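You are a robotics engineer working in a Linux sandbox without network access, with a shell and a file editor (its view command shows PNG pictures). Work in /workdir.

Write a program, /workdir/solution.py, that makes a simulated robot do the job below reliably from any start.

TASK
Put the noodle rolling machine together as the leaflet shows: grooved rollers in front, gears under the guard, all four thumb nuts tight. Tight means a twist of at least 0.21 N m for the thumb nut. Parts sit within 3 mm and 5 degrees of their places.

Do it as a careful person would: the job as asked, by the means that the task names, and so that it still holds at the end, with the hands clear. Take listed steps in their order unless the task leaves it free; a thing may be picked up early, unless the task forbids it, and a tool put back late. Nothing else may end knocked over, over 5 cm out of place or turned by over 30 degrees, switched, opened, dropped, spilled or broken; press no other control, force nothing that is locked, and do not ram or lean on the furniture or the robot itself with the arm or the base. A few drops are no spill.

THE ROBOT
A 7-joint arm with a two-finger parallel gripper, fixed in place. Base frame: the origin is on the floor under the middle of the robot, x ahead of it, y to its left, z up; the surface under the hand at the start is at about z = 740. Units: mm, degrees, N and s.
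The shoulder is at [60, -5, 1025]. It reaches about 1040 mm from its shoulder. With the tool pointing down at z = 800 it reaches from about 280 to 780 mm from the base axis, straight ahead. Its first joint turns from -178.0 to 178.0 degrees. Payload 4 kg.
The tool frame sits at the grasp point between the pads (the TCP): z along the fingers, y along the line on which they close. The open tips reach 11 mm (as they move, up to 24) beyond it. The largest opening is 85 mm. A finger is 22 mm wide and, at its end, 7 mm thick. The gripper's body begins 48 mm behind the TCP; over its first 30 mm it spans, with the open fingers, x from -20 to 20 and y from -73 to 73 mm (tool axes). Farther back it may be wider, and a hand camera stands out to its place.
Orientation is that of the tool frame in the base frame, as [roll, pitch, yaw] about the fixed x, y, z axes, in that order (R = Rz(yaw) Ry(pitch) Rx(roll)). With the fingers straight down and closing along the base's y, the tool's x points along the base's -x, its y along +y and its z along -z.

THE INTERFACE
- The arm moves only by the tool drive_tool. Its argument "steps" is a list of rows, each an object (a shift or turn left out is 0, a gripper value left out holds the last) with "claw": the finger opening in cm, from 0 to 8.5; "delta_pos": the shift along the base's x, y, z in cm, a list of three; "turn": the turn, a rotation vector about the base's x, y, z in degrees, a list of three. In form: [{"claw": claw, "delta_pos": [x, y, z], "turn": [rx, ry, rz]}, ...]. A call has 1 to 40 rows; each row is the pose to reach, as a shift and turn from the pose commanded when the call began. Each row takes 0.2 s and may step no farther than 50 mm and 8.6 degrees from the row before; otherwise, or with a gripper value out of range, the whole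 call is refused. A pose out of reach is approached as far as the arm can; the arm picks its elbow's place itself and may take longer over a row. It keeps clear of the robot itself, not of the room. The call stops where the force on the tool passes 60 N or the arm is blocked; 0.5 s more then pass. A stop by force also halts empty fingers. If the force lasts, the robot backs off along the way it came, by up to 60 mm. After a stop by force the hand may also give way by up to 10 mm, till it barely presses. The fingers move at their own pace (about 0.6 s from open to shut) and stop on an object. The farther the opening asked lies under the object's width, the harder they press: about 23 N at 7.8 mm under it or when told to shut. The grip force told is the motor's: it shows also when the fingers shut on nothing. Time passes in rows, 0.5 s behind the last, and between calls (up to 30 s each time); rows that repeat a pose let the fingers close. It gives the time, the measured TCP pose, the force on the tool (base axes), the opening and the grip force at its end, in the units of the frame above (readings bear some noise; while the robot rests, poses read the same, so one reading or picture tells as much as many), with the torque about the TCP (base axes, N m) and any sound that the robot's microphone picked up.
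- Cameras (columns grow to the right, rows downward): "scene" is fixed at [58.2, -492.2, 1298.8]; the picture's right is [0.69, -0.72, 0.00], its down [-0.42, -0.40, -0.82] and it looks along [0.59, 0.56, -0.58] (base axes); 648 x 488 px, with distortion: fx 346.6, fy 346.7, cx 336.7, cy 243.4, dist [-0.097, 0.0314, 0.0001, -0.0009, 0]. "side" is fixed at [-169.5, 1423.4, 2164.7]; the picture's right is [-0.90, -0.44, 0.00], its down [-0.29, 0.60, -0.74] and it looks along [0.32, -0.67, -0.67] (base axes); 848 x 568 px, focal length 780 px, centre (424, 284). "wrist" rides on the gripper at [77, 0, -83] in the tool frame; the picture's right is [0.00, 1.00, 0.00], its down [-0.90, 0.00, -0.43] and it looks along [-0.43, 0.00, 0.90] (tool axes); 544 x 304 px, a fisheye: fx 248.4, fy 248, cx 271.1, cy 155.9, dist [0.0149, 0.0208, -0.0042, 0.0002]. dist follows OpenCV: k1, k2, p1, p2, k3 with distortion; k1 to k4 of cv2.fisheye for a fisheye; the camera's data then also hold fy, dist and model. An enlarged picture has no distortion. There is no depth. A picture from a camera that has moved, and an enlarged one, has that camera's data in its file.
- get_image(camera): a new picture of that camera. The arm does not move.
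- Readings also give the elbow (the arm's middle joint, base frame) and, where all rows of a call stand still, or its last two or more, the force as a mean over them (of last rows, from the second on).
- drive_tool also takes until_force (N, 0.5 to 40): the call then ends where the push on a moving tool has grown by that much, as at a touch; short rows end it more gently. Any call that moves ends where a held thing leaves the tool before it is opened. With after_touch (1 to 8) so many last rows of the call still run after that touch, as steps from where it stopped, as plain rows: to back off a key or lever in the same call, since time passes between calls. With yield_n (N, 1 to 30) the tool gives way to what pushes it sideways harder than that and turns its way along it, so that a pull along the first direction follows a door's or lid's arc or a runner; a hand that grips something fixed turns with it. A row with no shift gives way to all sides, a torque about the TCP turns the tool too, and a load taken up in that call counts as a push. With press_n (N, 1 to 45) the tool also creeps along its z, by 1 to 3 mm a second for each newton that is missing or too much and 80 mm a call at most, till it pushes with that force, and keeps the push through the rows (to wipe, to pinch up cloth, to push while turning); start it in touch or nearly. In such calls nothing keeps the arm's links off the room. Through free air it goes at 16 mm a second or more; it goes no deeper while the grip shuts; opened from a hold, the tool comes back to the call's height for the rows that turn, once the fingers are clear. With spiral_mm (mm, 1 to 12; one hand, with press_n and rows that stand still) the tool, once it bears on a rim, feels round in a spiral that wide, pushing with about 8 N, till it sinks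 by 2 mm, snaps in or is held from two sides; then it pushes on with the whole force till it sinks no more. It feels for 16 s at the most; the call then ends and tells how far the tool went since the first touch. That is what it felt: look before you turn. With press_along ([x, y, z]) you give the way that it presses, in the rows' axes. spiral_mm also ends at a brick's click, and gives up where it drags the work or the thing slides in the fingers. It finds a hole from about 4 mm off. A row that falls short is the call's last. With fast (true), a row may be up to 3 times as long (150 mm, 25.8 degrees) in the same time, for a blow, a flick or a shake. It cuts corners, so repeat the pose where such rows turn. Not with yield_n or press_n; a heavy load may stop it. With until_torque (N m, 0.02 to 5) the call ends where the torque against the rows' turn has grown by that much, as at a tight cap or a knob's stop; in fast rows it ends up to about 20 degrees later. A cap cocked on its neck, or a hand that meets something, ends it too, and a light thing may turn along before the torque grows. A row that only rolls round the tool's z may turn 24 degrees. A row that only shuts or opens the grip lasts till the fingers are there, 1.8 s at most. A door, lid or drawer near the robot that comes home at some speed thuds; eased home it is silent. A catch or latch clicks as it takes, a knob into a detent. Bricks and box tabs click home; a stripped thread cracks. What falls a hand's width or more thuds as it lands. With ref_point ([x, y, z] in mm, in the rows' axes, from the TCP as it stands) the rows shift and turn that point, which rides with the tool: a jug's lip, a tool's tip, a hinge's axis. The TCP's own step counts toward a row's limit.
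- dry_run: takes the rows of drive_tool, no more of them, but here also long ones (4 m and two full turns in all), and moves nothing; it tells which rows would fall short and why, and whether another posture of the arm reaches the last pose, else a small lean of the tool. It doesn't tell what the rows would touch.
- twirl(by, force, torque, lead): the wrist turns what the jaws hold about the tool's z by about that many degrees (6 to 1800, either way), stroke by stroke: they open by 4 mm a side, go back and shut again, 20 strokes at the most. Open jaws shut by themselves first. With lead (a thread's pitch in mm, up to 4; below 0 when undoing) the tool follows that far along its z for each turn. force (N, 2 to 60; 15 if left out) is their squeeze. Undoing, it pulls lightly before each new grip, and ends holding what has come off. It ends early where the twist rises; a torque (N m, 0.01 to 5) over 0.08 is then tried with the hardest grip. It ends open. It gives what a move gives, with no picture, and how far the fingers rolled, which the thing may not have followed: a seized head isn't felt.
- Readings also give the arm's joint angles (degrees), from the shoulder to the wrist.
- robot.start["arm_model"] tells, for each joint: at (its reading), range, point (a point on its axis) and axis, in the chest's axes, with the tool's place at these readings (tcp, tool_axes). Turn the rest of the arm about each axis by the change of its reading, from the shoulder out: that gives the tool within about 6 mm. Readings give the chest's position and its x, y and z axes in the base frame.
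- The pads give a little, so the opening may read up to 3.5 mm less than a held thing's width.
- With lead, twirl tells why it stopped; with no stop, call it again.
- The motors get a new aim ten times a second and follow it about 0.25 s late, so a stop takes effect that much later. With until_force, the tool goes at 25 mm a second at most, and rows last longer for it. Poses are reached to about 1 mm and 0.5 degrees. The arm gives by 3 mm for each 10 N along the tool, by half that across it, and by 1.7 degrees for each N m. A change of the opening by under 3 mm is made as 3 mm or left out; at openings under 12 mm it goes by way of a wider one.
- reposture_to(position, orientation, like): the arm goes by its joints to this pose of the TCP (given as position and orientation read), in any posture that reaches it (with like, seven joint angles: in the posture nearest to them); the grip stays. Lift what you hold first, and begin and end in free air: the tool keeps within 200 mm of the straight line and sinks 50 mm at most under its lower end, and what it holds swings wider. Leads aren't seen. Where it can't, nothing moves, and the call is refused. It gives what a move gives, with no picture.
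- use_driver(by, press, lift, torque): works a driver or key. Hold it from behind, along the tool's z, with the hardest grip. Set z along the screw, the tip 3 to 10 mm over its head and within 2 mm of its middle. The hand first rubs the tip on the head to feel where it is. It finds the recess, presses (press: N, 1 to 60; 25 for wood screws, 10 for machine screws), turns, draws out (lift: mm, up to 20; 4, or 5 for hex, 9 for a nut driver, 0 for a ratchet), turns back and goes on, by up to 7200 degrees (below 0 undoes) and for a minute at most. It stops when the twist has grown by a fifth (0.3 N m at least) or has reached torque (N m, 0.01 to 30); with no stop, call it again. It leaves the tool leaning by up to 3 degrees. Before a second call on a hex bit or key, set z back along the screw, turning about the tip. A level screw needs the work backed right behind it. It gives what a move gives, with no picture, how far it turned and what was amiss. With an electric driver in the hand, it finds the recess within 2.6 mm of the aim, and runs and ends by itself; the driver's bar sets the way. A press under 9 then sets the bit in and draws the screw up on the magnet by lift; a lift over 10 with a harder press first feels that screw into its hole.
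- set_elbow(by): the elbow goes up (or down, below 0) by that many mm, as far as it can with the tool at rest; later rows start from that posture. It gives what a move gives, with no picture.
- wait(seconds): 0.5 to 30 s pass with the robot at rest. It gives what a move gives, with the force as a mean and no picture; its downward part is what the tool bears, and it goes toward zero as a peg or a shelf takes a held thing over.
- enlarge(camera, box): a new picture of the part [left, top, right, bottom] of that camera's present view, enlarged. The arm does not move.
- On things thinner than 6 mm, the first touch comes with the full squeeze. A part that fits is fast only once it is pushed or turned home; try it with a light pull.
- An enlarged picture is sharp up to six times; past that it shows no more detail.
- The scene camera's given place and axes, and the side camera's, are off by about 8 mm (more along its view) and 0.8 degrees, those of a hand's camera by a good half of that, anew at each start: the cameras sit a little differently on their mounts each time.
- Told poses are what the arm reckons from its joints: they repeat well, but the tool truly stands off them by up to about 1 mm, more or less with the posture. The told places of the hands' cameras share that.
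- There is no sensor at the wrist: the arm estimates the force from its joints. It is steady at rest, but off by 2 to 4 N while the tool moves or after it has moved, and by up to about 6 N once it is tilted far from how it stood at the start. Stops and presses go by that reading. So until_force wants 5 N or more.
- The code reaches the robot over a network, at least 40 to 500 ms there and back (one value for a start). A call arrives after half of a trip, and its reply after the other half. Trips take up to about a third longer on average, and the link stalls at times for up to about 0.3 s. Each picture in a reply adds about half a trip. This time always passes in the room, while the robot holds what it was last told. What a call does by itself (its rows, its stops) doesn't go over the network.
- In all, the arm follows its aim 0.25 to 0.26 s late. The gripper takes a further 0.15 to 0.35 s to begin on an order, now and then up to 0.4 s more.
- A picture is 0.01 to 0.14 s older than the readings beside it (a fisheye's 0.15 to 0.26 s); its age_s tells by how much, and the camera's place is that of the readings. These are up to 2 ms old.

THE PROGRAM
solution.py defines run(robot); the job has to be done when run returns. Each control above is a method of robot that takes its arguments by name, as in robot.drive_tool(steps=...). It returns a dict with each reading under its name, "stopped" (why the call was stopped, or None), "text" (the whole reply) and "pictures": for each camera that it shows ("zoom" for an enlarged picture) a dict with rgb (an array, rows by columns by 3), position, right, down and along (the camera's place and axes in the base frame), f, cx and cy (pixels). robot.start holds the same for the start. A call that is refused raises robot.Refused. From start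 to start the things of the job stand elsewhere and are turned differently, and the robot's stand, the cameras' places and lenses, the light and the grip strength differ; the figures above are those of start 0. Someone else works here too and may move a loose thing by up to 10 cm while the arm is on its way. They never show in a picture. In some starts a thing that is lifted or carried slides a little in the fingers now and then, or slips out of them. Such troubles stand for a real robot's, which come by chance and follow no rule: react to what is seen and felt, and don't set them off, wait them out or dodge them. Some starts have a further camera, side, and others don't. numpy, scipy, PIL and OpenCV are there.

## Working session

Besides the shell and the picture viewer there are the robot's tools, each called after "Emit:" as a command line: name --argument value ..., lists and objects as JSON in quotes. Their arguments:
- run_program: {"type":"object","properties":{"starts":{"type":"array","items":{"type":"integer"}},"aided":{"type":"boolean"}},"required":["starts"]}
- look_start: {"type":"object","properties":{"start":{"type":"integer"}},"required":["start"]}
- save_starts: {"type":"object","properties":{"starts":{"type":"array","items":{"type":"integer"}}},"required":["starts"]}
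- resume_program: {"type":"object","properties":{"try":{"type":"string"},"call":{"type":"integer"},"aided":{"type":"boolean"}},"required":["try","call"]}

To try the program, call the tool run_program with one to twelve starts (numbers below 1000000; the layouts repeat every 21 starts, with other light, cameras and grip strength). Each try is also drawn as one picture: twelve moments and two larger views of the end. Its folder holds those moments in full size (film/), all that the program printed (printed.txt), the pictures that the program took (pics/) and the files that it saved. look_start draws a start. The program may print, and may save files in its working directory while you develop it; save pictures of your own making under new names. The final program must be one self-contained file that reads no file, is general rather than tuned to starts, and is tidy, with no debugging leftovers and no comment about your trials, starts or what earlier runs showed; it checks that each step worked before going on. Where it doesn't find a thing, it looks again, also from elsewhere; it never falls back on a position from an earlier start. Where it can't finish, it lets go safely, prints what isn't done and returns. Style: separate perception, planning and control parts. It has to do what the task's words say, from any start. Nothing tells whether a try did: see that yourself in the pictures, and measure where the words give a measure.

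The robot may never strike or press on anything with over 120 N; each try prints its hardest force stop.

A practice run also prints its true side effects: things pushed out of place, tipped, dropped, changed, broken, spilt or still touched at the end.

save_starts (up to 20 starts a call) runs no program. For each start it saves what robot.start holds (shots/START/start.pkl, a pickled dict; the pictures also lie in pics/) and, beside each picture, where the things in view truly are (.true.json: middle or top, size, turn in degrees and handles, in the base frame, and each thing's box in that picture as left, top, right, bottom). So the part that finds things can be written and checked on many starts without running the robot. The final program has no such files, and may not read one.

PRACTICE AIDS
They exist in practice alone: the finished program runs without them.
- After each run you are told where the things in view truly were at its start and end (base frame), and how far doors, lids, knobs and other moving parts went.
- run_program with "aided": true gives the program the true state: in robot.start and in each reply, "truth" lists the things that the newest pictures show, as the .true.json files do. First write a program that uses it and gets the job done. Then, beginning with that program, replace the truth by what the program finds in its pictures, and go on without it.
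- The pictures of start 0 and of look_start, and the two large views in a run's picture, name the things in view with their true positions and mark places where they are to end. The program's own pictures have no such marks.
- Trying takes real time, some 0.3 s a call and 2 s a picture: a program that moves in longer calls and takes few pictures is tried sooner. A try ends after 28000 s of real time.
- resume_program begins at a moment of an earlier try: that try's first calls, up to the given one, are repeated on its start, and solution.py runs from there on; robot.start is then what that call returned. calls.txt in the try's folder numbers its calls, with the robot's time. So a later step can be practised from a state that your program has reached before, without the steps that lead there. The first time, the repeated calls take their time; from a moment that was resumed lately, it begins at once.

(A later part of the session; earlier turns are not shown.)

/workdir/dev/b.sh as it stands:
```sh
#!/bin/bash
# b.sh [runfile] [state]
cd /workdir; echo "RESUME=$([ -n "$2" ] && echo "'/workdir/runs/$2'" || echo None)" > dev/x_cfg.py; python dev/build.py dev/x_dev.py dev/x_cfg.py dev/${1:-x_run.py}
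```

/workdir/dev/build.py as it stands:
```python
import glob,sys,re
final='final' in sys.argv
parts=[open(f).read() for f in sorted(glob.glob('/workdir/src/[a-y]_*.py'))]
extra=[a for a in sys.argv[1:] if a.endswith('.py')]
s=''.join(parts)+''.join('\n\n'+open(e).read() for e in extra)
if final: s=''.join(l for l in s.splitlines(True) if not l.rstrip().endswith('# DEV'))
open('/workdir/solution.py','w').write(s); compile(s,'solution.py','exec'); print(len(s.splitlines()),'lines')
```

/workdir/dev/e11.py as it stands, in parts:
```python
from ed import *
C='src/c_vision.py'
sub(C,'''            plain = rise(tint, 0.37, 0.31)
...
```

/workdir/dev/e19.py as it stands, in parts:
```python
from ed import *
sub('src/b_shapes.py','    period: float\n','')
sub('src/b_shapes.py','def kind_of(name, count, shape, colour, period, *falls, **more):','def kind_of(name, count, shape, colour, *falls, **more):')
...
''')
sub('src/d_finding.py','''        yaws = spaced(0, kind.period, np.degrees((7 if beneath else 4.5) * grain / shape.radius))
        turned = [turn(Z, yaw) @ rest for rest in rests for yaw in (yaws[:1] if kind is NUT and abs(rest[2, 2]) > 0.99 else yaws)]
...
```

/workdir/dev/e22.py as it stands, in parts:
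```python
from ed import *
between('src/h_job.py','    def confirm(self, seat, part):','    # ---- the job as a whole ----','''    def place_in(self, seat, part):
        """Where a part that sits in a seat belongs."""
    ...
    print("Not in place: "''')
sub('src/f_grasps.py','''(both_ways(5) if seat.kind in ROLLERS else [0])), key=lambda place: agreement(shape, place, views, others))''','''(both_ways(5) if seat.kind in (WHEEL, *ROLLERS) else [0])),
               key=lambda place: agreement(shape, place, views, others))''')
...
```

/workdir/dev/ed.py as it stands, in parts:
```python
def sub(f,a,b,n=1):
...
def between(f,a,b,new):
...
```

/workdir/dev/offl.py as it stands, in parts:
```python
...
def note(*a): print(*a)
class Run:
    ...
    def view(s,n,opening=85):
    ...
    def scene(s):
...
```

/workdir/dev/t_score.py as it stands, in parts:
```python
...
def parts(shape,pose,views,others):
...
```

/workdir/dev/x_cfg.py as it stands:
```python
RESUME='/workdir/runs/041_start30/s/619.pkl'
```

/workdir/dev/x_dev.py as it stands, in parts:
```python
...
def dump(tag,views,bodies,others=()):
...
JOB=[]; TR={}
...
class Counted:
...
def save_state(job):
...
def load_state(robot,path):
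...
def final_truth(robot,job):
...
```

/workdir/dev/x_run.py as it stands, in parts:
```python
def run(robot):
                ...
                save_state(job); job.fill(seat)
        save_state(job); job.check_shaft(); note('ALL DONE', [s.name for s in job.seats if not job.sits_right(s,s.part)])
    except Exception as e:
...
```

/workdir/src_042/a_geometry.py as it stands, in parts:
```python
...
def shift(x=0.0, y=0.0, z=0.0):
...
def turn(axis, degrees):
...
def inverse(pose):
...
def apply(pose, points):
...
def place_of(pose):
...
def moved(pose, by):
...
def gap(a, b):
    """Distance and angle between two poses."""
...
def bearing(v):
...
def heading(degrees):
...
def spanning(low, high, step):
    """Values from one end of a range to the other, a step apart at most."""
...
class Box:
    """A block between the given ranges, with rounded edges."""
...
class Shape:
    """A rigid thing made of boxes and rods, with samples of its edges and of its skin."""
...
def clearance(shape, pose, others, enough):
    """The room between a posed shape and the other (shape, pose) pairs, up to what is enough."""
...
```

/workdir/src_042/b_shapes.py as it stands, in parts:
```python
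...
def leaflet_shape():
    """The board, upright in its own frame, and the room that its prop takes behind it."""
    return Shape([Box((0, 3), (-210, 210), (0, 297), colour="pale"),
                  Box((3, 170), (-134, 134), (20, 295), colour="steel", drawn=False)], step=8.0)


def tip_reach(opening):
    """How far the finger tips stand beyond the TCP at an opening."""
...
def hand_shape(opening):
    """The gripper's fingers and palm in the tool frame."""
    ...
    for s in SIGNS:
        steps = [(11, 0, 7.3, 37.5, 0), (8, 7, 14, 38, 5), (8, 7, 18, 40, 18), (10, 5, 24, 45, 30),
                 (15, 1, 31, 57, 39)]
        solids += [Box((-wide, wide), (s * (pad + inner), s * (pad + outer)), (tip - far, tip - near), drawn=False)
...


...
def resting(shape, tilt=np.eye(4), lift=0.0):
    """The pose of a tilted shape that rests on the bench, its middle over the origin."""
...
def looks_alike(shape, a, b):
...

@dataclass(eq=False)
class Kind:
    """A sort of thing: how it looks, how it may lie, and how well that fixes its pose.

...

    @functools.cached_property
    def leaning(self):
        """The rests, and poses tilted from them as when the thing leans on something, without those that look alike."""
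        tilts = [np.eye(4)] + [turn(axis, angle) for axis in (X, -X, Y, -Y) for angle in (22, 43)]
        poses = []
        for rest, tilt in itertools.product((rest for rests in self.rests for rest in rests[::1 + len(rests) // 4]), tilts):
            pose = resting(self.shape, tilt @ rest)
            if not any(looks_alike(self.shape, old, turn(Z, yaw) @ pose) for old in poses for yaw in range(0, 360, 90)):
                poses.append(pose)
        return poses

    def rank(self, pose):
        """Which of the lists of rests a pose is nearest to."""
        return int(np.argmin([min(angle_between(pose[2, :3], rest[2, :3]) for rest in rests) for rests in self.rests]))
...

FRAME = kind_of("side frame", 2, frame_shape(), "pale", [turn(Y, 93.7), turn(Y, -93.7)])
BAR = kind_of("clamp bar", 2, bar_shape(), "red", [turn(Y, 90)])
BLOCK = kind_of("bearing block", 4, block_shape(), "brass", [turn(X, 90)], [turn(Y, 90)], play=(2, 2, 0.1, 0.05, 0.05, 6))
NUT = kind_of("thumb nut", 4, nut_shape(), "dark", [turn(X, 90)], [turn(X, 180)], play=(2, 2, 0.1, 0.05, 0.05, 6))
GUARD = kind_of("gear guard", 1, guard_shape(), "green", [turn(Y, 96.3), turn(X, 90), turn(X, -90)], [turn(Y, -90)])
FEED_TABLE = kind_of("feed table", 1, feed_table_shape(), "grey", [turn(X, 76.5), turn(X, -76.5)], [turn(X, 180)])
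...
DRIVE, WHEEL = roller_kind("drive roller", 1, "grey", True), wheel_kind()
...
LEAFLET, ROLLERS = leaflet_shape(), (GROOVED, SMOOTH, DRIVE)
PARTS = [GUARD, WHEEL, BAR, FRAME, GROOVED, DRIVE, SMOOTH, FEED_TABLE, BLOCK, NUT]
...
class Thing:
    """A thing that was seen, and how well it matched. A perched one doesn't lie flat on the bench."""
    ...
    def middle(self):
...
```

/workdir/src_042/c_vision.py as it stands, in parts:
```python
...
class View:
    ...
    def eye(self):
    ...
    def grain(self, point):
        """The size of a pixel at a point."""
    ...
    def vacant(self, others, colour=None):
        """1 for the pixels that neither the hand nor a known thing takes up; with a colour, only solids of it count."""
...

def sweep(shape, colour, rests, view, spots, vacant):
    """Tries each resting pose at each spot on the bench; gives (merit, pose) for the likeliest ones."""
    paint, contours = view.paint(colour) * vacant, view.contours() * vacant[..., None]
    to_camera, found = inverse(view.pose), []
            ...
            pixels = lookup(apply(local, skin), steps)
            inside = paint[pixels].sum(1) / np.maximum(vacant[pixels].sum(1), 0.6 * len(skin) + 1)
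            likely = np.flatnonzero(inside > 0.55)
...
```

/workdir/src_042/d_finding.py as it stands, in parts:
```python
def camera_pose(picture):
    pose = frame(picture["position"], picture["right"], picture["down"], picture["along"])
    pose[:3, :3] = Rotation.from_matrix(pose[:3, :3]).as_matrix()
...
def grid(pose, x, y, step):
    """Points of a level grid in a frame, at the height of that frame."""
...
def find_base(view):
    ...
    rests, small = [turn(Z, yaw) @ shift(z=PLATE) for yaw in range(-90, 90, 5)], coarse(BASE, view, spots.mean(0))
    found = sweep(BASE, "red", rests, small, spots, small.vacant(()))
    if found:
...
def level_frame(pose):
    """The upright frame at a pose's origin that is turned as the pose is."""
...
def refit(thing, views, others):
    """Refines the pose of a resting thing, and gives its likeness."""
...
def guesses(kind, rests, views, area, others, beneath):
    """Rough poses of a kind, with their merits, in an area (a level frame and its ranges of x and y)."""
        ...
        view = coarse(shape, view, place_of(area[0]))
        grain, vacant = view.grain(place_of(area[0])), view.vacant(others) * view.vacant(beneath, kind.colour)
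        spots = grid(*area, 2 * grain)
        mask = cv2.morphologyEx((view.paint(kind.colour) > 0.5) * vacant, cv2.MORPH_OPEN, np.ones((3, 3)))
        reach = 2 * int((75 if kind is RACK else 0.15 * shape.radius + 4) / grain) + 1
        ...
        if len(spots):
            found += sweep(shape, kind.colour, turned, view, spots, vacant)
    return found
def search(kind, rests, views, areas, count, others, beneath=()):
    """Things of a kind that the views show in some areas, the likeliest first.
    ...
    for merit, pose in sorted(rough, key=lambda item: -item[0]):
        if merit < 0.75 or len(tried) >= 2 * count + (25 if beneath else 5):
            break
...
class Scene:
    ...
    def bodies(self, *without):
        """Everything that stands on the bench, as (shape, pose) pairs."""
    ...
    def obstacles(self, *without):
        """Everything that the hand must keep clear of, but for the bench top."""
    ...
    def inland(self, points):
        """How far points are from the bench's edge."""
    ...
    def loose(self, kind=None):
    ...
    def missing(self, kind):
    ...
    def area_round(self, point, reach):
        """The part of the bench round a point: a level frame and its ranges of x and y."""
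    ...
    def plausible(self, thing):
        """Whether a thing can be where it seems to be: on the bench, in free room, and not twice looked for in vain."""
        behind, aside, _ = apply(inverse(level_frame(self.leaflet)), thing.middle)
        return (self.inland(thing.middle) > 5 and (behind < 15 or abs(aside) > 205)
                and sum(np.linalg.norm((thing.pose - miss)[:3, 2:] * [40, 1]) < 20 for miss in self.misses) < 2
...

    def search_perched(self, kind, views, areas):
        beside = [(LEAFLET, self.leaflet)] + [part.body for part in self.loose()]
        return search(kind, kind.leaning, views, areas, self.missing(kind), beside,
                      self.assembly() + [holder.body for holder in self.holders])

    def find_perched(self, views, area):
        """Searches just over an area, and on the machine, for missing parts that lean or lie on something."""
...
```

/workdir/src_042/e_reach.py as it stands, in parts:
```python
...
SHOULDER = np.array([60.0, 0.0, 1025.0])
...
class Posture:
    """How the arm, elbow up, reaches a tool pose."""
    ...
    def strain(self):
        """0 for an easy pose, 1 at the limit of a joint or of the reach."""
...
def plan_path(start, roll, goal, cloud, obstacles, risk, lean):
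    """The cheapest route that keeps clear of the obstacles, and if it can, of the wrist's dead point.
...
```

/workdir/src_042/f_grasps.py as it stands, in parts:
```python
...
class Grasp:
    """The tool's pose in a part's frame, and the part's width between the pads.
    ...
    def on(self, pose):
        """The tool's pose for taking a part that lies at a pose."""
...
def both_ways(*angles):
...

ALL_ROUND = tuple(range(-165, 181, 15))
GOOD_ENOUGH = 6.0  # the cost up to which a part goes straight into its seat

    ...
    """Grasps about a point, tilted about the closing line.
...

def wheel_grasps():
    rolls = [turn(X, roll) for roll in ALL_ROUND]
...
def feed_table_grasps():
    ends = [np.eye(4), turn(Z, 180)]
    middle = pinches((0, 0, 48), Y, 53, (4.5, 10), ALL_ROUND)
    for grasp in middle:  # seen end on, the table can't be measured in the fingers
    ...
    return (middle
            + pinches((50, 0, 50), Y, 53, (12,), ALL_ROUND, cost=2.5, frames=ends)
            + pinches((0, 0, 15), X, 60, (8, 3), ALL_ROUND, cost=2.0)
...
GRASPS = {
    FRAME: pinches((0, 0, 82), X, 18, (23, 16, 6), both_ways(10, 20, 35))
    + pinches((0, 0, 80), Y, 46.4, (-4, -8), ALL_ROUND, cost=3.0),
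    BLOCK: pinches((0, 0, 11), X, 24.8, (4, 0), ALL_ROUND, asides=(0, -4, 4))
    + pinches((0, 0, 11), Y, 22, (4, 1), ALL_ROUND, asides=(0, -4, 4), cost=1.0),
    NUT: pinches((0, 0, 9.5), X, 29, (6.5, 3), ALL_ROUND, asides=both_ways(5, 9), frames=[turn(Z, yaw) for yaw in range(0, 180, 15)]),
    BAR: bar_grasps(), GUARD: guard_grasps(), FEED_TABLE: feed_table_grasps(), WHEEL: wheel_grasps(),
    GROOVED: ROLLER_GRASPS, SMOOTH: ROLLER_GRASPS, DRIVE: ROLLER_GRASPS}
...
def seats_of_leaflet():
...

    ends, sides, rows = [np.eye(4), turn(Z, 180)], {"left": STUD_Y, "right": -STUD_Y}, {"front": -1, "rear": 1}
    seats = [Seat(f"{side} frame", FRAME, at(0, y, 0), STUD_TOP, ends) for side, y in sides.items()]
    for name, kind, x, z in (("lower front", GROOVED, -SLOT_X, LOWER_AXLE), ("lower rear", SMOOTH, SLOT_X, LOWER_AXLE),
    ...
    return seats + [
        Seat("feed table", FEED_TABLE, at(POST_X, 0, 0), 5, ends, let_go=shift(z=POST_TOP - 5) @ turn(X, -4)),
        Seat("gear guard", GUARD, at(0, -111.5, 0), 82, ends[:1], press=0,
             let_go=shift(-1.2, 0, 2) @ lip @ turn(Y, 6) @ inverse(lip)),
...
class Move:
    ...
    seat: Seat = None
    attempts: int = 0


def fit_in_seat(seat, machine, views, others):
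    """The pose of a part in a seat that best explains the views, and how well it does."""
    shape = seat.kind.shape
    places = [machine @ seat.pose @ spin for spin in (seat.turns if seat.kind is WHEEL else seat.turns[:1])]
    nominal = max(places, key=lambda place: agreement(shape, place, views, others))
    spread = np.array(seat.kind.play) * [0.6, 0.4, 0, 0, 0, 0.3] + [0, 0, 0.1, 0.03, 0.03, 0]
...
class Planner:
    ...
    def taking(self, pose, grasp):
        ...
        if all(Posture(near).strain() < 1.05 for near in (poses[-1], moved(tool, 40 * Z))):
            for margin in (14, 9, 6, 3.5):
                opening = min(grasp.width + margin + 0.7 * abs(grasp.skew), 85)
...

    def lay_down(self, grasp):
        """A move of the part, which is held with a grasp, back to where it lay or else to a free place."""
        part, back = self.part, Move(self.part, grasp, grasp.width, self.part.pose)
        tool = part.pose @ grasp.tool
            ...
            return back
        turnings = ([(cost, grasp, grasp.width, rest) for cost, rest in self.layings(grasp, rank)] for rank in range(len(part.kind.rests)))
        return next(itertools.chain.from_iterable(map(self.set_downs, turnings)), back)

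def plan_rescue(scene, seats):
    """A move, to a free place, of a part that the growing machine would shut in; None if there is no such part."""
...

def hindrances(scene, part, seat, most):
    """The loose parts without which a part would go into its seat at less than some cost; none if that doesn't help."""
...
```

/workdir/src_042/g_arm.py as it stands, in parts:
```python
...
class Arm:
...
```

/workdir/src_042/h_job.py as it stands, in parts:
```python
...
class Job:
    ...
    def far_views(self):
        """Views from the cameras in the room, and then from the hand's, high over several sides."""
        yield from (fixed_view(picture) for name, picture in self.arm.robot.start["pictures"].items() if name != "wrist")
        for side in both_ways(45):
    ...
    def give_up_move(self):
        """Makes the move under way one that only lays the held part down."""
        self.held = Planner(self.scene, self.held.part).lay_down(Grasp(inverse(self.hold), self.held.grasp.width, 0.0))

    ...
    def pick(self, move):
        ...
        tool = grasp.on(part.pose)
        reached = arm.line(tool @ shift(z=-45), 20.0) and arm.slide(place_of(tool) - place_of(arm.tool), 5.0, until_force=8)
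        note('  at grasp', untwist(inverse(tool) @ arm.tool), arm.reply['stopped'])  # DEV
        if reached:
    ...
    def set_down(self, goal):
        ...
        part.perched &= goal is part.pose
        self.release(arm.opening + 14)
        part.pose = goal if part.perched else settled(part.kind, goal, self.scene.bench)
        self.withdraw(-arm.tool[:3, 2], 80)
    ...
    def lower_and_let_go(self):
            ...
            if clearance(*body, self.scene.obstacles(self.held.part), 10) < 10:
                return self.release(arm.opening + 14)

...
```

```bash
cd /workdir/dev; cat > e23.py <<'EOF'
from ed import *
between('src/b_shapes.py','''    @functools.cached_property
    def leaning(self):''','    def rank(self, pose):','''    @functools.cached_property
    def leaning(self):
        """Poses with any side up, as when the thing leans on something, without those that look alike."""
        tilts = [turn(heading(side), polar) for polar in spanning(0, 180, 22.5)
                 for side in np.linspace(0, 360, 1 + 4 * round(4 * math.sin(math.radians(polar))))]
        poses = []
        for pose in (resting(self.shape, tilt) for tilt in tilts):
            if not any(looks_alike(self.shape, old, turn(Z, yaw) @ pose) for old in poses
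                       for yaw in matching_yaws(old, pose)):
                poses.append(pose)
        return poses

''')
sub('src/b_shapes.py','''@dataclass(eq=False)
class Kind:''','''def matching_yaws(a, b):
    """The turns about the vertical that lay an axis of pose b along, or against, the same axis of pose a."""
    return [bearing(a[:3, k]) - bearing(b[:3, k]) + half for k in range(3) for half in (0, 180)]


@dataclass(eq=False)
class Kind:''')
sub('src/b_shapes.py','''Shape([Box((0, 3), (-210, 210), (0, 297), colour="pale"),''','''Shape([Box((0, 3), (-210, 210), (0, 297)),''')
sub('src/c_vision.py','''def sweep(shape, colour, rests, view, spots, vacant):
    """Tries each resting pose at each spot on the bench; gives (merit, pose) for the likeliest ones."""
    paint, contours = view.paint(colour) * vacant, view.contours() * vacant[..., None]''','''def sweep(shape, colour, rests, view, spots, vacant, telling):
    """Tries each resting pose at each spot on the bench; gives (merit, pose) for the likeliest ones.

    Edges count in the vacant pixels, and the colour counts in the telling ones.
    """
    paint, contours = view.paint(colour) * telling, view.contours() * vacant[..., None]''')
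sub('src/c_vision.py','''np.maximum(vacant[pixels].sum(1), 0.6 * len(skin) + 1)''','''np.maximum(telling[pixels].sum(1), 0.6 * len(skin) + 1)''')
sub('src/d_finding.py','''small, spots, small.vacant(()))''','''small, spots, small.vacant(()), small.vacant(()))''')
sub('src/d_finding.py','''        grain, vacant = view.grain(place_of(area[0])), view.vacant(others) * view.vacant(beneath, kind.colour)
        spots = grid(*area, 2 * grain)
        mask = cv2.morphologyEx((view.paint(kind.colour) > 0.5) * vacant,''','''        grain, vacant = view.grain(place_of(area[0])), view.vacant(others)
        spots, telling = grid(*area, 2 * grain), vacant * view.vacant(beneath, kind.colour)
        mask = cv2.morphologyEx((view.paint(kind.colour) > 0.5) * telling,''')
sub('src/d_finding.py','''turned, view, spots, vacant)''','''turned, view, spots, vacant, telling)''')
between('src/d_finding.py','    def search_perched(self','    def find_perched','''    def search_perched(self, kind, views, areas):
        return search(kind, kind.leaning, views, areas, self.missing(kind), (), self.bodies())

''')
EOF
python e23.py; cat > t_47b.py <<'EOF'
from offl import *
R=Run('043_start47'); sc=R.scene()
t=time.time(); print([(k.name,len(k.leaning)) for k in PARTS],time.time()-t)
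for p in sc.loose(FRAME): sc.parts.remove(p)
true=pickle.load(open('p47.pkl','rb'))
def err(T,p): return min(np.linalg.norm(apply(T,FRAME.shape.sketch)-apply(p@s,FRAME.shape.sketch),axis=1).max() for s in (np.eye(4),turn(Z,180)))
for nums in ((73,75),(79,81)):
    views=[R.view(n,0) for n in nums]
    area=sc.area_round(np.array([680,-290,760.]),170)
    levels=[(area[0]@shift(z=h),*area[1:]) for h in (3,15)]
    t=time.time(); g=sorted((x for a in levels for x in guesses(FRAME,FRAME.leaning,views,a,(),sc.bodies())),key=lambda x:-x[0])
    print(nums,len(g),'t %.0f'%(time.time()-t),'top',[round(float(m),2) for m,_ in g[:3]])
    for T in true:
        d=[err(T,p) for m,p in g[:2000]]; out=[]
        for k in [k for k in range(len(d)) if d[k]<32][:8]:
            th=Thing(FRAME,g[k][1],perched=True); t=time.time(); m=refit(th,views,sc.bodies()); out.append('#%d %.2f %d>%d m%.2f %.1fs'%(k,g[k][0],d[k],err(T,th.pose),m,time.time()-t))
        print('   ',out)
EOF
OMP_NUM_THREADS=1 timeout 570 python t_47b.py
```

```text
[('gear guard', 90), ('hand wheel', 90), ('clamp bar', 24), ('side frame', 46), ('grooved roller', 19), ('drive roller', 19), ('smooth roller', 19), ('feed table', 46), ('bearing block', 24), ('thumb nut', 9)] 4.936482906341553
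(73, 75) 42260 t 31 top [1.4, 1.33, 1.32]
    ['#0 1.40 21>0 m0.87 0.2s', '#1 1.33 18>0 m0.87 0.1s', '#31 1.23 22>0 m0.87 0.1s', '#50 1.20 30>7 m0.72 0.1s', '#313 1.08 29>0 m0.87 0.1s', '#738 1.02 26>6 m0.69 0.1s', '#1061 1.00 24>4 m0.73 0.1s', '#1222 0.99 21>6 m0.65 0.1s']
    []
(79, 81) 39055 t 30 top [1.31, 1.3, 1.29]
    ['#0 1.31 20>1 m0.86 0.1s', '#4 1.28 21>1 m0.86 0.1s', '#5 1.28 21>2 m0.85 0.1s', '#6 1.27 30>9 m0.70 0.1s', '#16 1.22 30>9 m0.69 0.1s', '#22 1.20 22>17 m0.62 0.1s', '#82 1.13 25>0 m0.88 0.1s', '#94 1.12 24>17 m0.59 0.1s']
    ['#8 1.25 18>9 m0.65 0.2s', '#17 1.21 13>0 m0.80 0.1s', '#18 1.21 19>0 m0.80 0.2s', '#34 1.18 20>0 m0.80 0.2s', '#48 1.16 29>0 m0.80 0.2s', '#60 1.15 22>0 m0.80 0.2s', '#74 1.14 26>13 m0.57 0.1s', '#90 1.13 21>0 m0.80 0.2s']
```

```bash
cd /workdir/dev; cat > e24.py <<'EOF'
from ed import *
sub('src/b_shapes.py','''[turn(Y, 93.7), turn(Y, -93.7)])''','''[turn(Y, 93.7), turn(Y, -93.7)], [turn(X, 180)])''')
sub('src/f_grasps.py','''    FRAME: pinches((0, 0, 82), X, 18, (23, 16, 6), both_ways(10, 20, 35))
    + pinches((0, 0, 80), Y, 46.4, (-4, -8), ALL_ROUND, cost=3.0),
''','')
sub('src/f_grasps.py','''    BAR: bar_grasps(), GUARD''','''    FRAME: frame_grasps(), BAR: bar_grasps(), GUARD''')
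sub('src/f_grasps.py','''def wheel_grasps():''','''def frame_grasps():
    top = pinches((0, 0, 82), X, 18, (23, 16, 6), both_ways(10, 20, 35))
    tooth = [pinches((0, 0, z), Y, 46.4, (-4, -8), ALL_ROUND, cost=cost) for z, cost in ((80, 3.0), (48, 4.0))]
    foot = pinches((0, 0, 3.5), X, 30, (10,), both_ways(15, 30, 45), Z, (0, -25, 25), 6.0)
    ends = pinches((0, 62, 55), X, 18, (10,), both_ways(15, 30, 45, 60), -Y, cost=7.0, frames=[np.eye(4), turn(Z, 180)])
    return sum(tooth, top) + foot + ends


def wheel_grasps():''')
sub('src/d_finding.py','''        behind, aside, _ = apply(inverse(level_frame(self.leaflet)), thing.middle)
        return (self.inland(thing.middle) > 5 and (behind < 15 or abs(aside) > 205)''','''        behind, aside, _ = apply(inverse(self.leaflet), thing.middle)
        return (self.inland(thing.middle) > 5 and (behind < 0 or abs(aside) > 205)''')
sub('src/d_finding.py','''2 * count + (25 if beneath else 5)''','''2 * count + (60 if beneath else 5)''')
between('src/f_grasps.py','def plan_rescue(','def hindrances(','''def lies_on_another(scene, part):
    lower = [other.body for other in scene.loose() if other.middle[2] < part.middle[2]]
    return part.perched and clearance(*part.body, lower, 3.0) < 3.0


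def gets_shut_in(scene, part, seats):
    """Whether a part is hard to take once some seats are filled."""
    later = Planner(scene, part, scene.loose())
    later.obstacles += [(seat.kind.shape, scene.machine @ seat.pose) for seat in seats if seat.part is None]
    return (np.linalg.norm(part.middle - place_of(scene.machine)) < 260
            and not any(later.taking(part.pose, grasp)[0] < 2.5 for _, grasp in later.grasps(part.pose)))


def plan_rescue(scene, seats):
    """A move, to a free place, of a part that lies on another or that the growing machine would shut in; else None."""
    for part in sorted(scene.loose(), key=lambda part: -part.middle[2]):
        own = [k for k, seat in enumerate(seats) if seat.kind is part.kind and seat.part is None]
        if own and (lies_on_another(scene, part) or gets_shut_in(scene, part, seats[:own[-1]])):
            move = Planner(scene, part).to_bench(seats[own[0]])
            if move:
                return move
    return None


''')
EOF
python e24.py; cat > t_47c.py <<'EOF'
from offl import *
R=Run('043_start47'); sc=R.scene(); seats=seats_of_leaflet()
for p in sc.loose(FRAME): sc.parts.remove(p)
for T in pickle.load(open('p47.pkl','rb')):
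    th=Thing(FRAME,T,perched=True); print('plausible',sc.plausible(th),apply(inverse(sc.leaflet),th.middle)); sc.parts.append(th)
for seat in seats[:2]:
    for _ in range(6):
        t=time.time(); m=plan_rescue(sc,seats) or plan_move(sc,seat,seats)
        if m is None: print('none'); break
        p=m.part; print(seat.name,p.kind.name,p.middle,'up',p.pose[2,:3],'w',m.grasp.width,m.opening,'tcp',place_of(m.grasp.tool),'lean %.0f>%.0f'%(lean_of(p.pose@m.grasp.tool),lean_of(m.goal@m.grasp.tool)),'seat' if m.seat else m.goal[2,:3],'way',way_up(p,m.grasp.on(p.pose),m.grasp.width,sc.obstacles(p)),'t %.0f'%(time.time()-t))
        p.pose=m.goal; p.perched=False
        if m.seat: seat.part=p; p.fitted=True; break
EOF
OMP_NUM_THREADS=1 timeout 570 python t_47c.py
```

```text
plausible True [-80.74  76.93  48.88]
plausible True [-26.52  44.39  27.22]
left frame side frame [ 704.   -282.01  823.93] up [ 0.04 -0.52 -0.86] w 30 44.0 tcp [ 0.   -3.51 -9.58] lean 16>15 [ 0.  0. -1.] way [0. 0. 1.] t 2
left frame side frame [ 434.02 -413.83  787.07] up [ 0.  0. -1.] w 30 44.0 tcp [ 0.   -3.51 -9.58] lean 15>15 [ 0.  0. -1.] way [0. 0. 1.] t 2
left frame side frame [ 306.71 -668.37  787.07] up [ 0.  0. -1.] w 46.4 55.4 tcp [-28.56   0.    40.35] lean 75>11 [-1.    0.   -0.06] way [0. 0. 1.] t 1
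left frame side frame [ 264.29 -625.94  752.45] up [-1.    0.   -0.06] w 46.4 55.4 tcp [-28.56   0.    87.65] lean 19>75 [0. 0. 1.] way [0. 0. 1.] t 1
left frame side frame [ 264.29 -625.94  787.07] up [0. 0. 1.] w 18 32.0 tcp [ 0.    0.   83.21] lean 0>0 seat way [0. 0. 1.] t 0
right frame side frame [ 706.68 -331.31  778.87] up [-0.83  0.    0.56] w 46.4 55.4 tcp [-28.56   0.    87.65] lean 19>75 [0. 0. 1.] way [0. 0. 1.] t 1
right frame side frame [ 264.29 -583.51  787.07] up [0. 0. 1.] w 18 32.0 tcp [ 0.    0.   83.21] lean 0>0 seat way [0. 0. 1.] t 0
```

```bash
cd /workdir; grep -A9 "w 46.4" runs/*/log.txt | cut -c1-200 | head -70
```

```text
runs/026_start4/log.txt:[85] right frame <- side frame [435.85 453.51 770.2 ] bench w 46.4 55.4 lean 23 skew 0 t 208.9
runs/026_start4/log.txt-[89]   see side frame 0.92 [ 1.62  0.05  0.48 -0.04 -0.54  0.47]
runs/026_start4/log.txt-[91]   at grasp [ 0.14  0.14  0.5   0.09 -0.16  0.01] None
runs/026_start4/log.txt-[92]   closed 46.7 23.7 [ 0.03  0.36  0.77  0.15 -0.06  0.11] [-0.7  0.4  0.5]
runs/026_start4/log.txt-[93] SETBACK the side frame slipped out of the fingers
runs/026_start4/log.txt-[95]   inspect 0.12 [ 2.45 -1.36 -0.   -0.   -0.    2.33]
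runs/026_start4/log.txt-[97]   inspect 0.07 [-1.64  0.21 -0.01  0.    0.   -0.55]
runs/026_start4/log.txt-[100]   inspect 0.16 [-2.43 -1.87 -0.01  0.   -0.    0.27]
runs/026_start4/log.txt-[105]   found side frame [426.48 477.85 804.11] 0 True 0.98
runs/026_start4/log.txt-[116]   review [435.21 454.5  919.82] missing [('side frame', 1)]
--
runs/026_start4/log.txt:[149] right frame <- side frame [426.64 477.64 803.86] bench w 46.4 81.4 lean 23 skew 30 t 371.8
runs/026_start4/log.txt-[153]   see side frame 0.97 [ 0.17  0.11 -0.7   0.2   0.17  0.2 ]
runs/026_start4/log.txt-[155]   at grasp [ 0.72 -0.03  0.46 -0.24 -0.06  0.2 ] None
runs/026_start4/log.txt-[156]   closed 49.9 23.5 [ 0.74  0.4  -0.96 -0.24 -0.06  0.2 ] [ 0.6 -0.1  2.5]
runs/026_start4/log.txt-[157] SETBACK the side frame slipped out of the fingers
runs/026_start4/log.txt-[159]   inspect 0.12 [ 4.57 -1.47  0.01 -0.   -0.    1.73]
runs/026_start4/log.txt-[161]   inspect 0.05 [ 0.38 -1.88  0.    0.    0.   -0.59]
runs/026_start4/log.txt-[164]   inspect 0.15 [ 0.66 -1.85  0.01  0.    0.    0.93]
runs/026_start4/log.txt-[169]   found side frame [425.51 474.36 803.91] 0 True 0.99
runs/026_start4/log.txt-[179]   found side frame [425.48 474.33 803.9 ] 0 True 0.95
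```

```bash
cd /workdir/dev; cat > x_slot.py <<'EOF'
def run(robot):
    robot=Counted(robot); job=load_state(robot,RESUME); JOB.append(job); arm=job.arm
    part=min(job.scene.loose(FRAME),key=lambda p:np.linalg.norm(p.middle-SHOULDER))
    def tool_at(w,depth):
        return min((part.pose@g.tool for g in pinches((0,0,94),Y,w,(depth,))),key=lambda t:Posture(t).strain())
    arm.set_opening(50); job.travel(moved(tool_at(50,0),80*Z)); job.observe(part)
    for w in (49,52,55,57.5):
        arm.set_opening(w+8); arm.set_opening(w); t=tool_at(arm.opening,0)
        arm.aim(moved(t,5*Z),np.zeros(3)); f0=arm.force
        arm.slide(-45*Z,1.5,until_force=7)
        note('w',arm.opening,'off',(inverse(t)@arm.tool)[:3,3],'F',arm.force-f0,arm.reply['stopped'])
        arm.line(moved(t,80*Z),6.0); job.observe(part)
    g=GRASPS[FRAME][0]; g=min(GRASPS[FRAME][:2],key=lambda g:Posture(g.on(part.pose)).strain())
    arm.set_opening(32); arm.line(g.on(part.pose),10.0); arm.set_opening(0); a=robot.wait(seconds=2)['force']; arm.slide(20*Z,3.0); b=robot.wait(seconds=2)['force']; note('weight',a,b)
    arm.slide(-20*Z,3.0,until_force=6); arm.set_opening(32); arm.slide(80*Z,10.0); note('empty',robot.wait(seconds=2)['force'])
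EOF
./b.sh x_slot.py 041_start30/s/43.pkl
```

```text
2587 lines
```

Emit:
resume_program --try "041_start30" --call 43 --aided true

```text
start 30: the program ran to its end; ended at 175 s after 54 calls; force stops 0; side effects: none; picture: runs/045_start30/film.png
truly, at the start (base frame, mm): side frame middle [652.0, 240.0, 787.0], turned -45.0 degrees; clamp bar middle [389.0, 184.0, 746.0], turned 83.0 degrees; side frame middle [685.0, 190.0, 787.0], turned -42.0 degrees; clamp bar middle [502.0, 110.0, 746.0], turned 114.0 degrees; grooved roller middle [121.0, 423.0, 764.0], turned -37.0 degrees; grooved roller middle [159.0, 473.0, 764.0], turned -37.0 degrees; smooth roller middle [197.0, 522.0, 764.0], turned -37.0 degrees; drive roller middle [222.0, 581.0, 764.0], turned -37.0 degrees; bearing block middle [419.0, 531.0, 751.0], turned -22.0 degrees; bearing block middle [796.0, 74.0, 751.0], turned -154.0 degrees; bearing block middle [644.0, -138.0, 751.0], turned -58.0 degrees; bearing block middle [564.0, 404.0, 751.0], turned -163.0 degrees; gear guard middle [681.0, 91.0, 786.0], turned -51.0 degrees; feed table middle [256.0, 689.0, 771.0], turned -41.0 degrees; hand wheel middle [475.0, 815.0, 782.0], turned -65.0 degrees; thumb nut middle [541.0, 39.0, 747.0], turned -31.0 degrees
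truly, at the end (base frame, mm): side frame middle [652.0, 240.0, 787.0], turned -45.0 degrees; clamp bar middle [389.0, 184.0, 746.0], turned 83.0 degrees; side frame middle [685.0, 190.0, 787.0], turned -42.0 degrees; clamp bar middle [502.0, 110.0, 746.0], turned 114.0 degrees; grooved roller middle [121.0, 423.0, 764.0], turned -37.0 degrees; grooved roller middle [159.0, 473.0, 764.0], turned -37.0 degrees; smooth roller middle [197.0, 522.0, 764.0], turned -37.0 degrees; drive roller middle [222.0, 581.0, 764.0], turned -37.0 degrees; bearing block middle [419.0, 531.0, 751.0], turned -22.0 degrees; bearing block middle [796.0, 74.0, 751.0], turned -154.0 degrees; bearing block middle [644.0, -138.0, 751.0], turned -58.0 degrees; bearing block middle [564.0, 404.0, 751.0], turned -163.0 degrees; gear guard middle [681.0, 91.0, 786.0], turned -51.0 degrees; feed table middle [256.0, 689.0, 771.0], turned -41.0 degrees; hand wheel middle [475.0, 815.0, 782.0], turned -65.0 degrees; thumb nut middle [541.0, 39.0, 747.0], turned -31.0 degrees
```

```bash
cd /workdir; cat runs/045_start30/log.txt | cut -c1-220
```

```text
[47]   see side frame 0.97 [-0.38 -0.05 -0.09  0.    0.1  -0.14]
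[54] w 48.4 off [-0.51  0.87 10.64] F [ 0.8 -0.9 -0.8] row 16: force
[56]   see side frame 0.92 [-0.26  0.17 -0.13  0.    0.05 -0.11]
[62] w 51.9 off [-0.14 -0.17  6.21] F [-1.1  0.1  1. ] row 13: force
[64]   see side frame 0.91 [ 0.46  0.   -0.07  0.01  0.01  0.05]
[73] w 55.2 off [ 0.3  -1.11  5.29] F [-2.1  1.4  0.3] row 11: force
[75]   see side frame 0.92 [-0.29 -0.03  0.01 -0.    0.02  0.05]
[85] w 58.4 off [ 0.56 -0.    5.  ] F [-1.   0.9  0.3] row 12: force
[87]   see side frame 0.92 [-0.18 -0.03 -0.07 -0.01  0.01 -0.09]
[93] weight [-0.1, 0.2, -1.0] [-1.3, -1.0, -5.6]
[97] empty [-0.4, -0.4, 0.3]
```

```bash
cd /workdir/dev; cat > e25.py <<'EOF'
from ed import *
sub('src/b_shapes.py','''        steps = [(11, 0, 7.3, 37.5, 0), (8, 7, 14, 38, 5), (8, 7, 18, 40, 18), (10, 5, 24, 45, 30),
                 (15, 1, 31, 57, 39)]''','''        steps = [(11, 0, 7.3, 37.5, 0), (8, 7, 10.7, 38, 5), (8, 7, 14, 38, 8), (8, 7, 18, 40, 18),
                 (10, 5, 24, 45, 30), (15, 1, 31, 57, 39)]''')
sub('src/f_grasps.py','''    tooth = [pinches((0, 0, z), Y, 46.4, (-4, -8), ALL_ROUND, cost=cost) for z, cost in ((80, 3.0), (48, 4.0))]
    foot = pinches((0, 0, 3.5), X, 30, (10,), both_ways(15, 30, 45), Z, (0, -25, 25), 6.0)
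    ends = pinches((0, 62, 55), X, 18, (10,), both_ways(15, 30, 45, 60), -Y, cost=7.0, frames=[np.eye(4), turn(Z, 180)])
    return sum(tooth, top) + foot + ends
''','''    foot = pinches((0, 0, 3.5), X, 30, (10,), both_ways(15, 30, 45), Z, (0, -25, 25), 6.0)
    end = pinches((0, 60, 44), X, 18, (14,), both_ways(15, 30, 45, 60), -Y, cost=7.0, frames=ENDS)
    slots = [pinches((9, 0, 45), Y, 46.4, (5 + (2 - 8 * abs(math.sin(tilt))) / math.cos(tilt),), (math.degrees(tilt),), -X,
                     cost=3.0, frames=ENDS) for tilt in np.radians(both_ways(15, 30, 45))]  # only the tips fit in
    return sum(slots, top + foot + end)
''')
sub('src/f_grasps.py','''    ends = [np.eye(4), turn(Z, 180)]
    middle = pinches''','''    middle = pinches''')
sub('src/f_grasps.py','frames=ends)','frames=ENDS)',2)
sub('src/f_grasps.py','''ALL_ROUND = tuple(range(-165, 181, 15))''','''ALL_ROUND, ENDS = tuple(range(-165, 181, 15)), [np.eye(4), turn(Z, 180)]''')
sub('src/f_grasps.py','''    ends, sides, rows = [np.eye(4), turn(Z, 180)], {"left"''','''    sides, rows = {"left"''')
sub('src/f_grasps.py','STUD_TOP, ends)','STUD_TOP, ENDS)')
sub('src/f_grasps.py','0, 0), 5, ends,','0, 0), 5, ENDS,')
sub('src/f_grasps.py','82, ends[:1],','82, ENDS[:1],')
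sub('src/f_grasps.py','for margin in (14, 9, 6, 3.5):','for margin in (14, 9, 6, 3.8):')
sub('src/f_grasps.py','''    def lay_down(self, grasp):
        """A move of the part, which is held with a grasp, back to where it lay or else to a free place."""
        part, back = self.part, Move(self.part, grasp, grasp.width, self.part.pose)''','''    def lay_down(self, grasp, opening):
        """A move of the part, which is held with a grasp, back to where it lay or else to a free place."""
        part, back = self.part, Move(self.part, grasp, opening, self.part.pose)''')
sub('src/f_grasps.py','''[(cost, grasp, grasp.width, rest) for cost''','''[(cost, grasp, opening, rest) for cost''')
sub('src/h_job.py','''        self.held = Planner(self.scene, self.held.part).lay_down(Grasp(inverse(self.hold), self.held.grasp.width, 0.0))''','''        grasp = Grasp(inverse(self.hold), self.held.grasp.width, 0.0)
        self.held = Planner(self.scene, self.held.part).lay_down(grasp, self.held.opening)''')
sub('src/h_job.py','''        self.release(arm.opening + 14)
        part.pose = goal if''','''        self.release(arm.opening + self.held.margin)
        part.pose = goal if''')
sub('src/h_job.py','''return self.release(arm.opening + 14)''','''return self.release(arm.opening + self.held.margin)''')
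sub('src/f_grasps.py','''    attempts: int = 0

''','''    attempts: int = 0

    @property
    def margin(self):
        """How much wider than the part the fingers may open."""
        return self.opening - self.grasp.width if self.part.kind is FRAME else 14

''')
sub('src/h_job.py','''        reached = arm.line(tool @ shift(z=-45), 20.0) and arm.slide(place_of(tool) - place_of(arm.tool), 5.0, until_force=8)
''','''        if arm.line(tool @ shift(z=-45), 20.0):
            if move.opening < grasp.width + 7:
                arm.aim(tool @ shift(z=-12), tip_reach(move.opening) * Z)
            arm.slide(place_of(tool) - place_of(arm.tool), 5.0, until_force=8)
        reached = not arm.reply["stopped"] or gap(arm.tool, tool)[0] < 3
''')
EOF
python e25.py; python build.py >/dev/null; cd ..; python dev/build.py final >/dev/null; python dev/lint.py; cd dev; grep -n "solids\[2\]" *.py; OMP_NUM_THREADS=1 timeout 570 python t_47c.py
```

```text
undefined []
unused ['__init__', '_']
x_dev.py:13:        pickle.dump(dict(png=cv2.imencode('.png',v.rgb)[1],f=v.focal,c=v.centre,pose=v.pose,gain=v.gain,tool=v.screens[0][1],opening=2*abs(v.screens[0][0].solids[2].middle[1])-7.3,bodies=pk(bodies),others=pk(others)),open(name+'.pkl','wb'))
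plausible True [-80.74  76.93  48.88]
plausible True [-26.52  44.39  27.22]
left frame side frame [ 704.   -282.01  823.93] up [ 0.04 -0.52 -0.86] w 30 44.0 tcp [ 0.   -6.77 -8.23] lean 2>30 [ 0.  0. -1.] way [0. 0. 1.] t 1
left frame side frame [837.16 201.3  787.07] up [ 0.  0. -1.] w 46.4 50.199999999999996 tcp [-25.35   0.    35.56] lean 60>26 [-1.    0.   -0.06] way [0. 0. 1.] t 1
left frame side frame [ 264.29 -583.51  752.45] up [-1.    0.   -0.06] w 46.4 50.199999999999996 tcp [-25.35   0.    54.44] lean 34>60 [0. 0. 1.] way [0. 0. 1.] t 1
left frame side frame [ 412.81 -435.04  787.07] up [0. 0. 1.] w 18 32.0 tcp [ 0.    0.   83.21] lean 0>0 seat way [0. 0. 1.] t 0
right frame side frame [ 706.68 -331.31  778.87] up [-0.83  0.    0.56] w 46.4 50.199999999999996 tcp [-25.08   0.    49.31] lean 19>75 [0. 0. 1.] way [0. 0. 1.] t 1
right frame side frame [ 264.29 -583.51  787.07] up [0. 0. 1.] w 18 32.0 tcp [ 0.    0.   83.21] lean 0>0 seat way [0. 0. 1.] t 0
```

```bash
cd /workdir/dev; cat > e26.py <<'EOF'
from ed import *
sub('src/f_grasps.py','def lay_down(self, grasp, opening):','def lay_down(self, grasp):')
sub('src/f_grasps.py','Move(self.part, grasp, opening, self.part.pose)','Move(self.part, grasp, grasp.width, self.part.pose)')
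sub('src/f_grasps.py','''[(cost, grasp, opening, rest) for cost''','''[(cost, grasp, grasp.width, rest) for cost''')
sub('src/h_job.py','''        grasp = Grasp(inverse(self.hold), self.held.grasp.width, 0.0)
        self.held = Planner(self.scene, self.held.part).lay_down(grasp, self.held.opening)''','''        self.held = Planner(self.scene, self.held.part).lay_down(Grasp(inverse(self.hold), self.held.grasp.width, 0.0))''')
sub('src/f_grasps.py','''        """How much wider than the part the fingers may open."""
        return self.opening - self.grasp.width if self.part.kind is FRAME else 14
''','''        """How much wider the fingers can open without meeting the part elsewhere."""
        body = self.part.kind.shape, inverse(self.grasp.tool)
        return next((margin for margin in MARGINS if clearance(hand_shape(round(self.grasp.width + margin)), np.eye(4), [body], 1) > 0.8),
                    MARGINS[-1])
''')
sub('src/f_grasps.py','for margin in (14, 9, 6, 3.8):','for margin in MARGINS:')
sub('src/f_grasps.py','''GOOD_ENOUGH = 6.0''','''MARGINS = (14, 9, 6, 3.8)  # how much wider than a part the fingers open, from easy to tight
GOOD_ENOUGH = 6.0''')
sub('src/h_job.py','''        if arm.line(tool @ shift(z=-45), 20.0):
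            if move.opening < grasp.width + 7:
                arm.aim(tool @ shift(z=-12), tip_reach(move.opening) * Z)
            arm.slide(place_of(tool) - place_of(arm.tool), 5.0, until_force=8)
        reached = not arm.reply["stopped"] or gap(arm.tool, tool)[0] < 3
''','''        reached = arm.line(tool @ shift(z=-45), 20.0)
        if reached and move.opening < grasp.width + 7:
            arm.aim(tool @ shift(z=-12), tip_reach(move.opening) * Z)
        reached = reached and (arm.slide(place_of(tool) - place_of(arm.tool), 5.0, until_force=8) or gap(arm.tool, tool)[0] < 3)
''')
EOF
python e26.py; cat > x_stress.py <<'EOF'
class Stress(Job):
    """Dev only: lets go of parts on the way, to practise the recovery."""
    plan={}; rng=None; last=None
    def cross(self,goal):
        h=self.held
        if h and h is not self.last and h.seat and self.plan.get(h.seat.name,0)>0:
            self.last=h; self.plan[h.seat.name]-=1; arm=self.arm
            path=plan_path(arm.tool,arm.roll,goal,self.cloud(),self.surroundings(),self.scene.drop_risk,0)
            if path:
                rows=paced(path,30.0); k=int(len(rows)*self.rng.uniform(0.3,1.05)); k=min(k,len(rows)); a=max(0,k-2)
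                if a: self.must(arm.drive(rows[:a]),'stopped')
                arm.drive(rows[a:k]+[rows[k-1]],arm.opening+10); arm.set_opening(0)
                save_state(self) if False else None
                note('DROP',h.part.kind.name,'frac %.2f'%(k/len(rows)),'at',apply(inverse(self.scene.machine)@arm.tool@self.hold,h.part.kind.shape.middle))
                self.check_grip()
        return Job.cross(self,goal)
    def recover(self,seat):
        if self.scene.unreviewed: save_state(self); pickle.dump(self.scene.unreviewed,open('s/%d.unrev'%CALLS[0],'wb'))
        return Job.recover(self,seat)
def groups(seats):
    g=lambda kinds,n:{s.name:n for s in seats if s.kind in kinds}
    return [{**g([FRAME],3),**g(ROLLERS,1),**g([BAR],1)}, {**g([FRAME],2),**g([BLOCK],1),**g([GUARD,WHEEL],1)}, {**g(ROLLERS,2),**g([BAR],2)},
            {**g([BLOCK],2),**g([NUT],1)}, {**g([NUT],1),**g([FEED_TABLE,GUARD,WHEEL],2)}, {**g([FEED_TABLE,GUARD,WHEEL],3)}]
def run(robot):
    robot=Counted(robot); job=None
    try:
        job=Stress(robot); JOB.append(job)
        seed=int(abs(np.sum(robot.start['pictures']['scene']['rgb'].astype(np.int64))))%100000; job.rng=np.random.default_rng(seed)
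        key=round(robot.start['position'][0]); job.plan=groups(job.seats)[GROUP.get(key,seed%6)]; note('PLAN',key,job.plan)
        job.measure_base(); job.survey()
        for seat in job.seats:
            if not any(job.plan.values()): break
            save_state(job); job.fill(seat)
        note('ALL DONE')
    except Exception as e:
        note(traceback.format_exc()[-600:]); print('END',seat.name if job and job.scene and job.scene.parts else '',repr(e)[:150])
    job.finish()
    final_truth(robot,job)
EOF
python - <<'EOF'
import pickle,glob
for i in range(20):
    s=pickle.load(open(f'/workdir/shots/{i}/start.pkl','rb')); print(i,s['position'],end='; ')
for i in (1006,2014,3022):
    s=pickle.load(open(f'/workdir/shots/{i}/start.pkl','rb')); print(i,i%21,s['position'],end='; ')
EOF
for r in 041_start30 041_start25 041_start38 041_start36; do head -1 ../runs/$r/q.txt | cut -c1-80; done; cat build.py
```

```text
0 [479.2, 154.4, 1129.3]; 1 [259.4, -273.2, 1115.1]; 2 [464.9, -256.3, 1062.6]; 3 [345.8, 147.5, 1131.4]; 4 [242.5, 287.6, 1114.1]; 5 [376.2, 2.8, 1138.9]; 6 [108.2, -447.2, 1053.0]; 7 [428.8, 333.2, 1064.4]; 8 [414.1, 173.6, 1070.6]; 9 [451.2, -89.9, 1082.0]; 10 [291.2, 238.4, 1146.9]; 11 [358.1, 114.9, 1148.2]; 12 [419.5, -177.2, 1141.9]; 13 [456.0, -92.2, 1144.3]; 14 [371.1, 272.4, 1143.8]; 15 [242.3, 347.7, 1041.7]; 16 [329.8, 320.2, 1053.9]; 17 [188.6, 418.9, 1048.0]; 18 [429.2, 129.4, 1097.8]; 19 [461.7, 287.6, 1094.9]; 1006 19 [359.7, 109.7, 1149.3]; 2014 19 [448.9, 98.1, 1047.0]; 3022 19 [244.3, 286.6, 1106.5]; 1 drive_tool t=6.1 [373.7, 247.9, 1120.2] [179.9, 0.2, 38.3] q=[49.8, 11.8, 15.2
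1 drive_tool t=6.7 [454.0, -68.5, 1120.1] [179.9, 0.0, -10.1] q=[1.7, 11.6, 15.0
1 drive_tool t=6.3 [425.5, 162.2, 1120.2] [179.9, 0.2, 23.8] q=[14.2, 12.5, -12.
1 drive_tool t=5.8 [342.8, 282.8, 1119.5] [-179.9, 0.1, 45.2] q=[61.2, 11.8, 21.
import glob,sys,re
final='final' in sys.argv
parts=[open(f).read() for f in sorted(glob.glob('/workdir/src/[a-y]_*.py'))]
extra=[a for a in sys.argv[1:] if a.endswith('.py')]
s=''.join(parts)+''.join('\n\n'+open(e).read() for e in extra)
if final: s=''.join(l for l in s.splitlines(True) if not l.rstrip().endswith('# DEV'))
open('/workdir/solution.py','w').write(s); compile(s,'solution.py','exec'); print(len(s.splitlines()),'lines')
```

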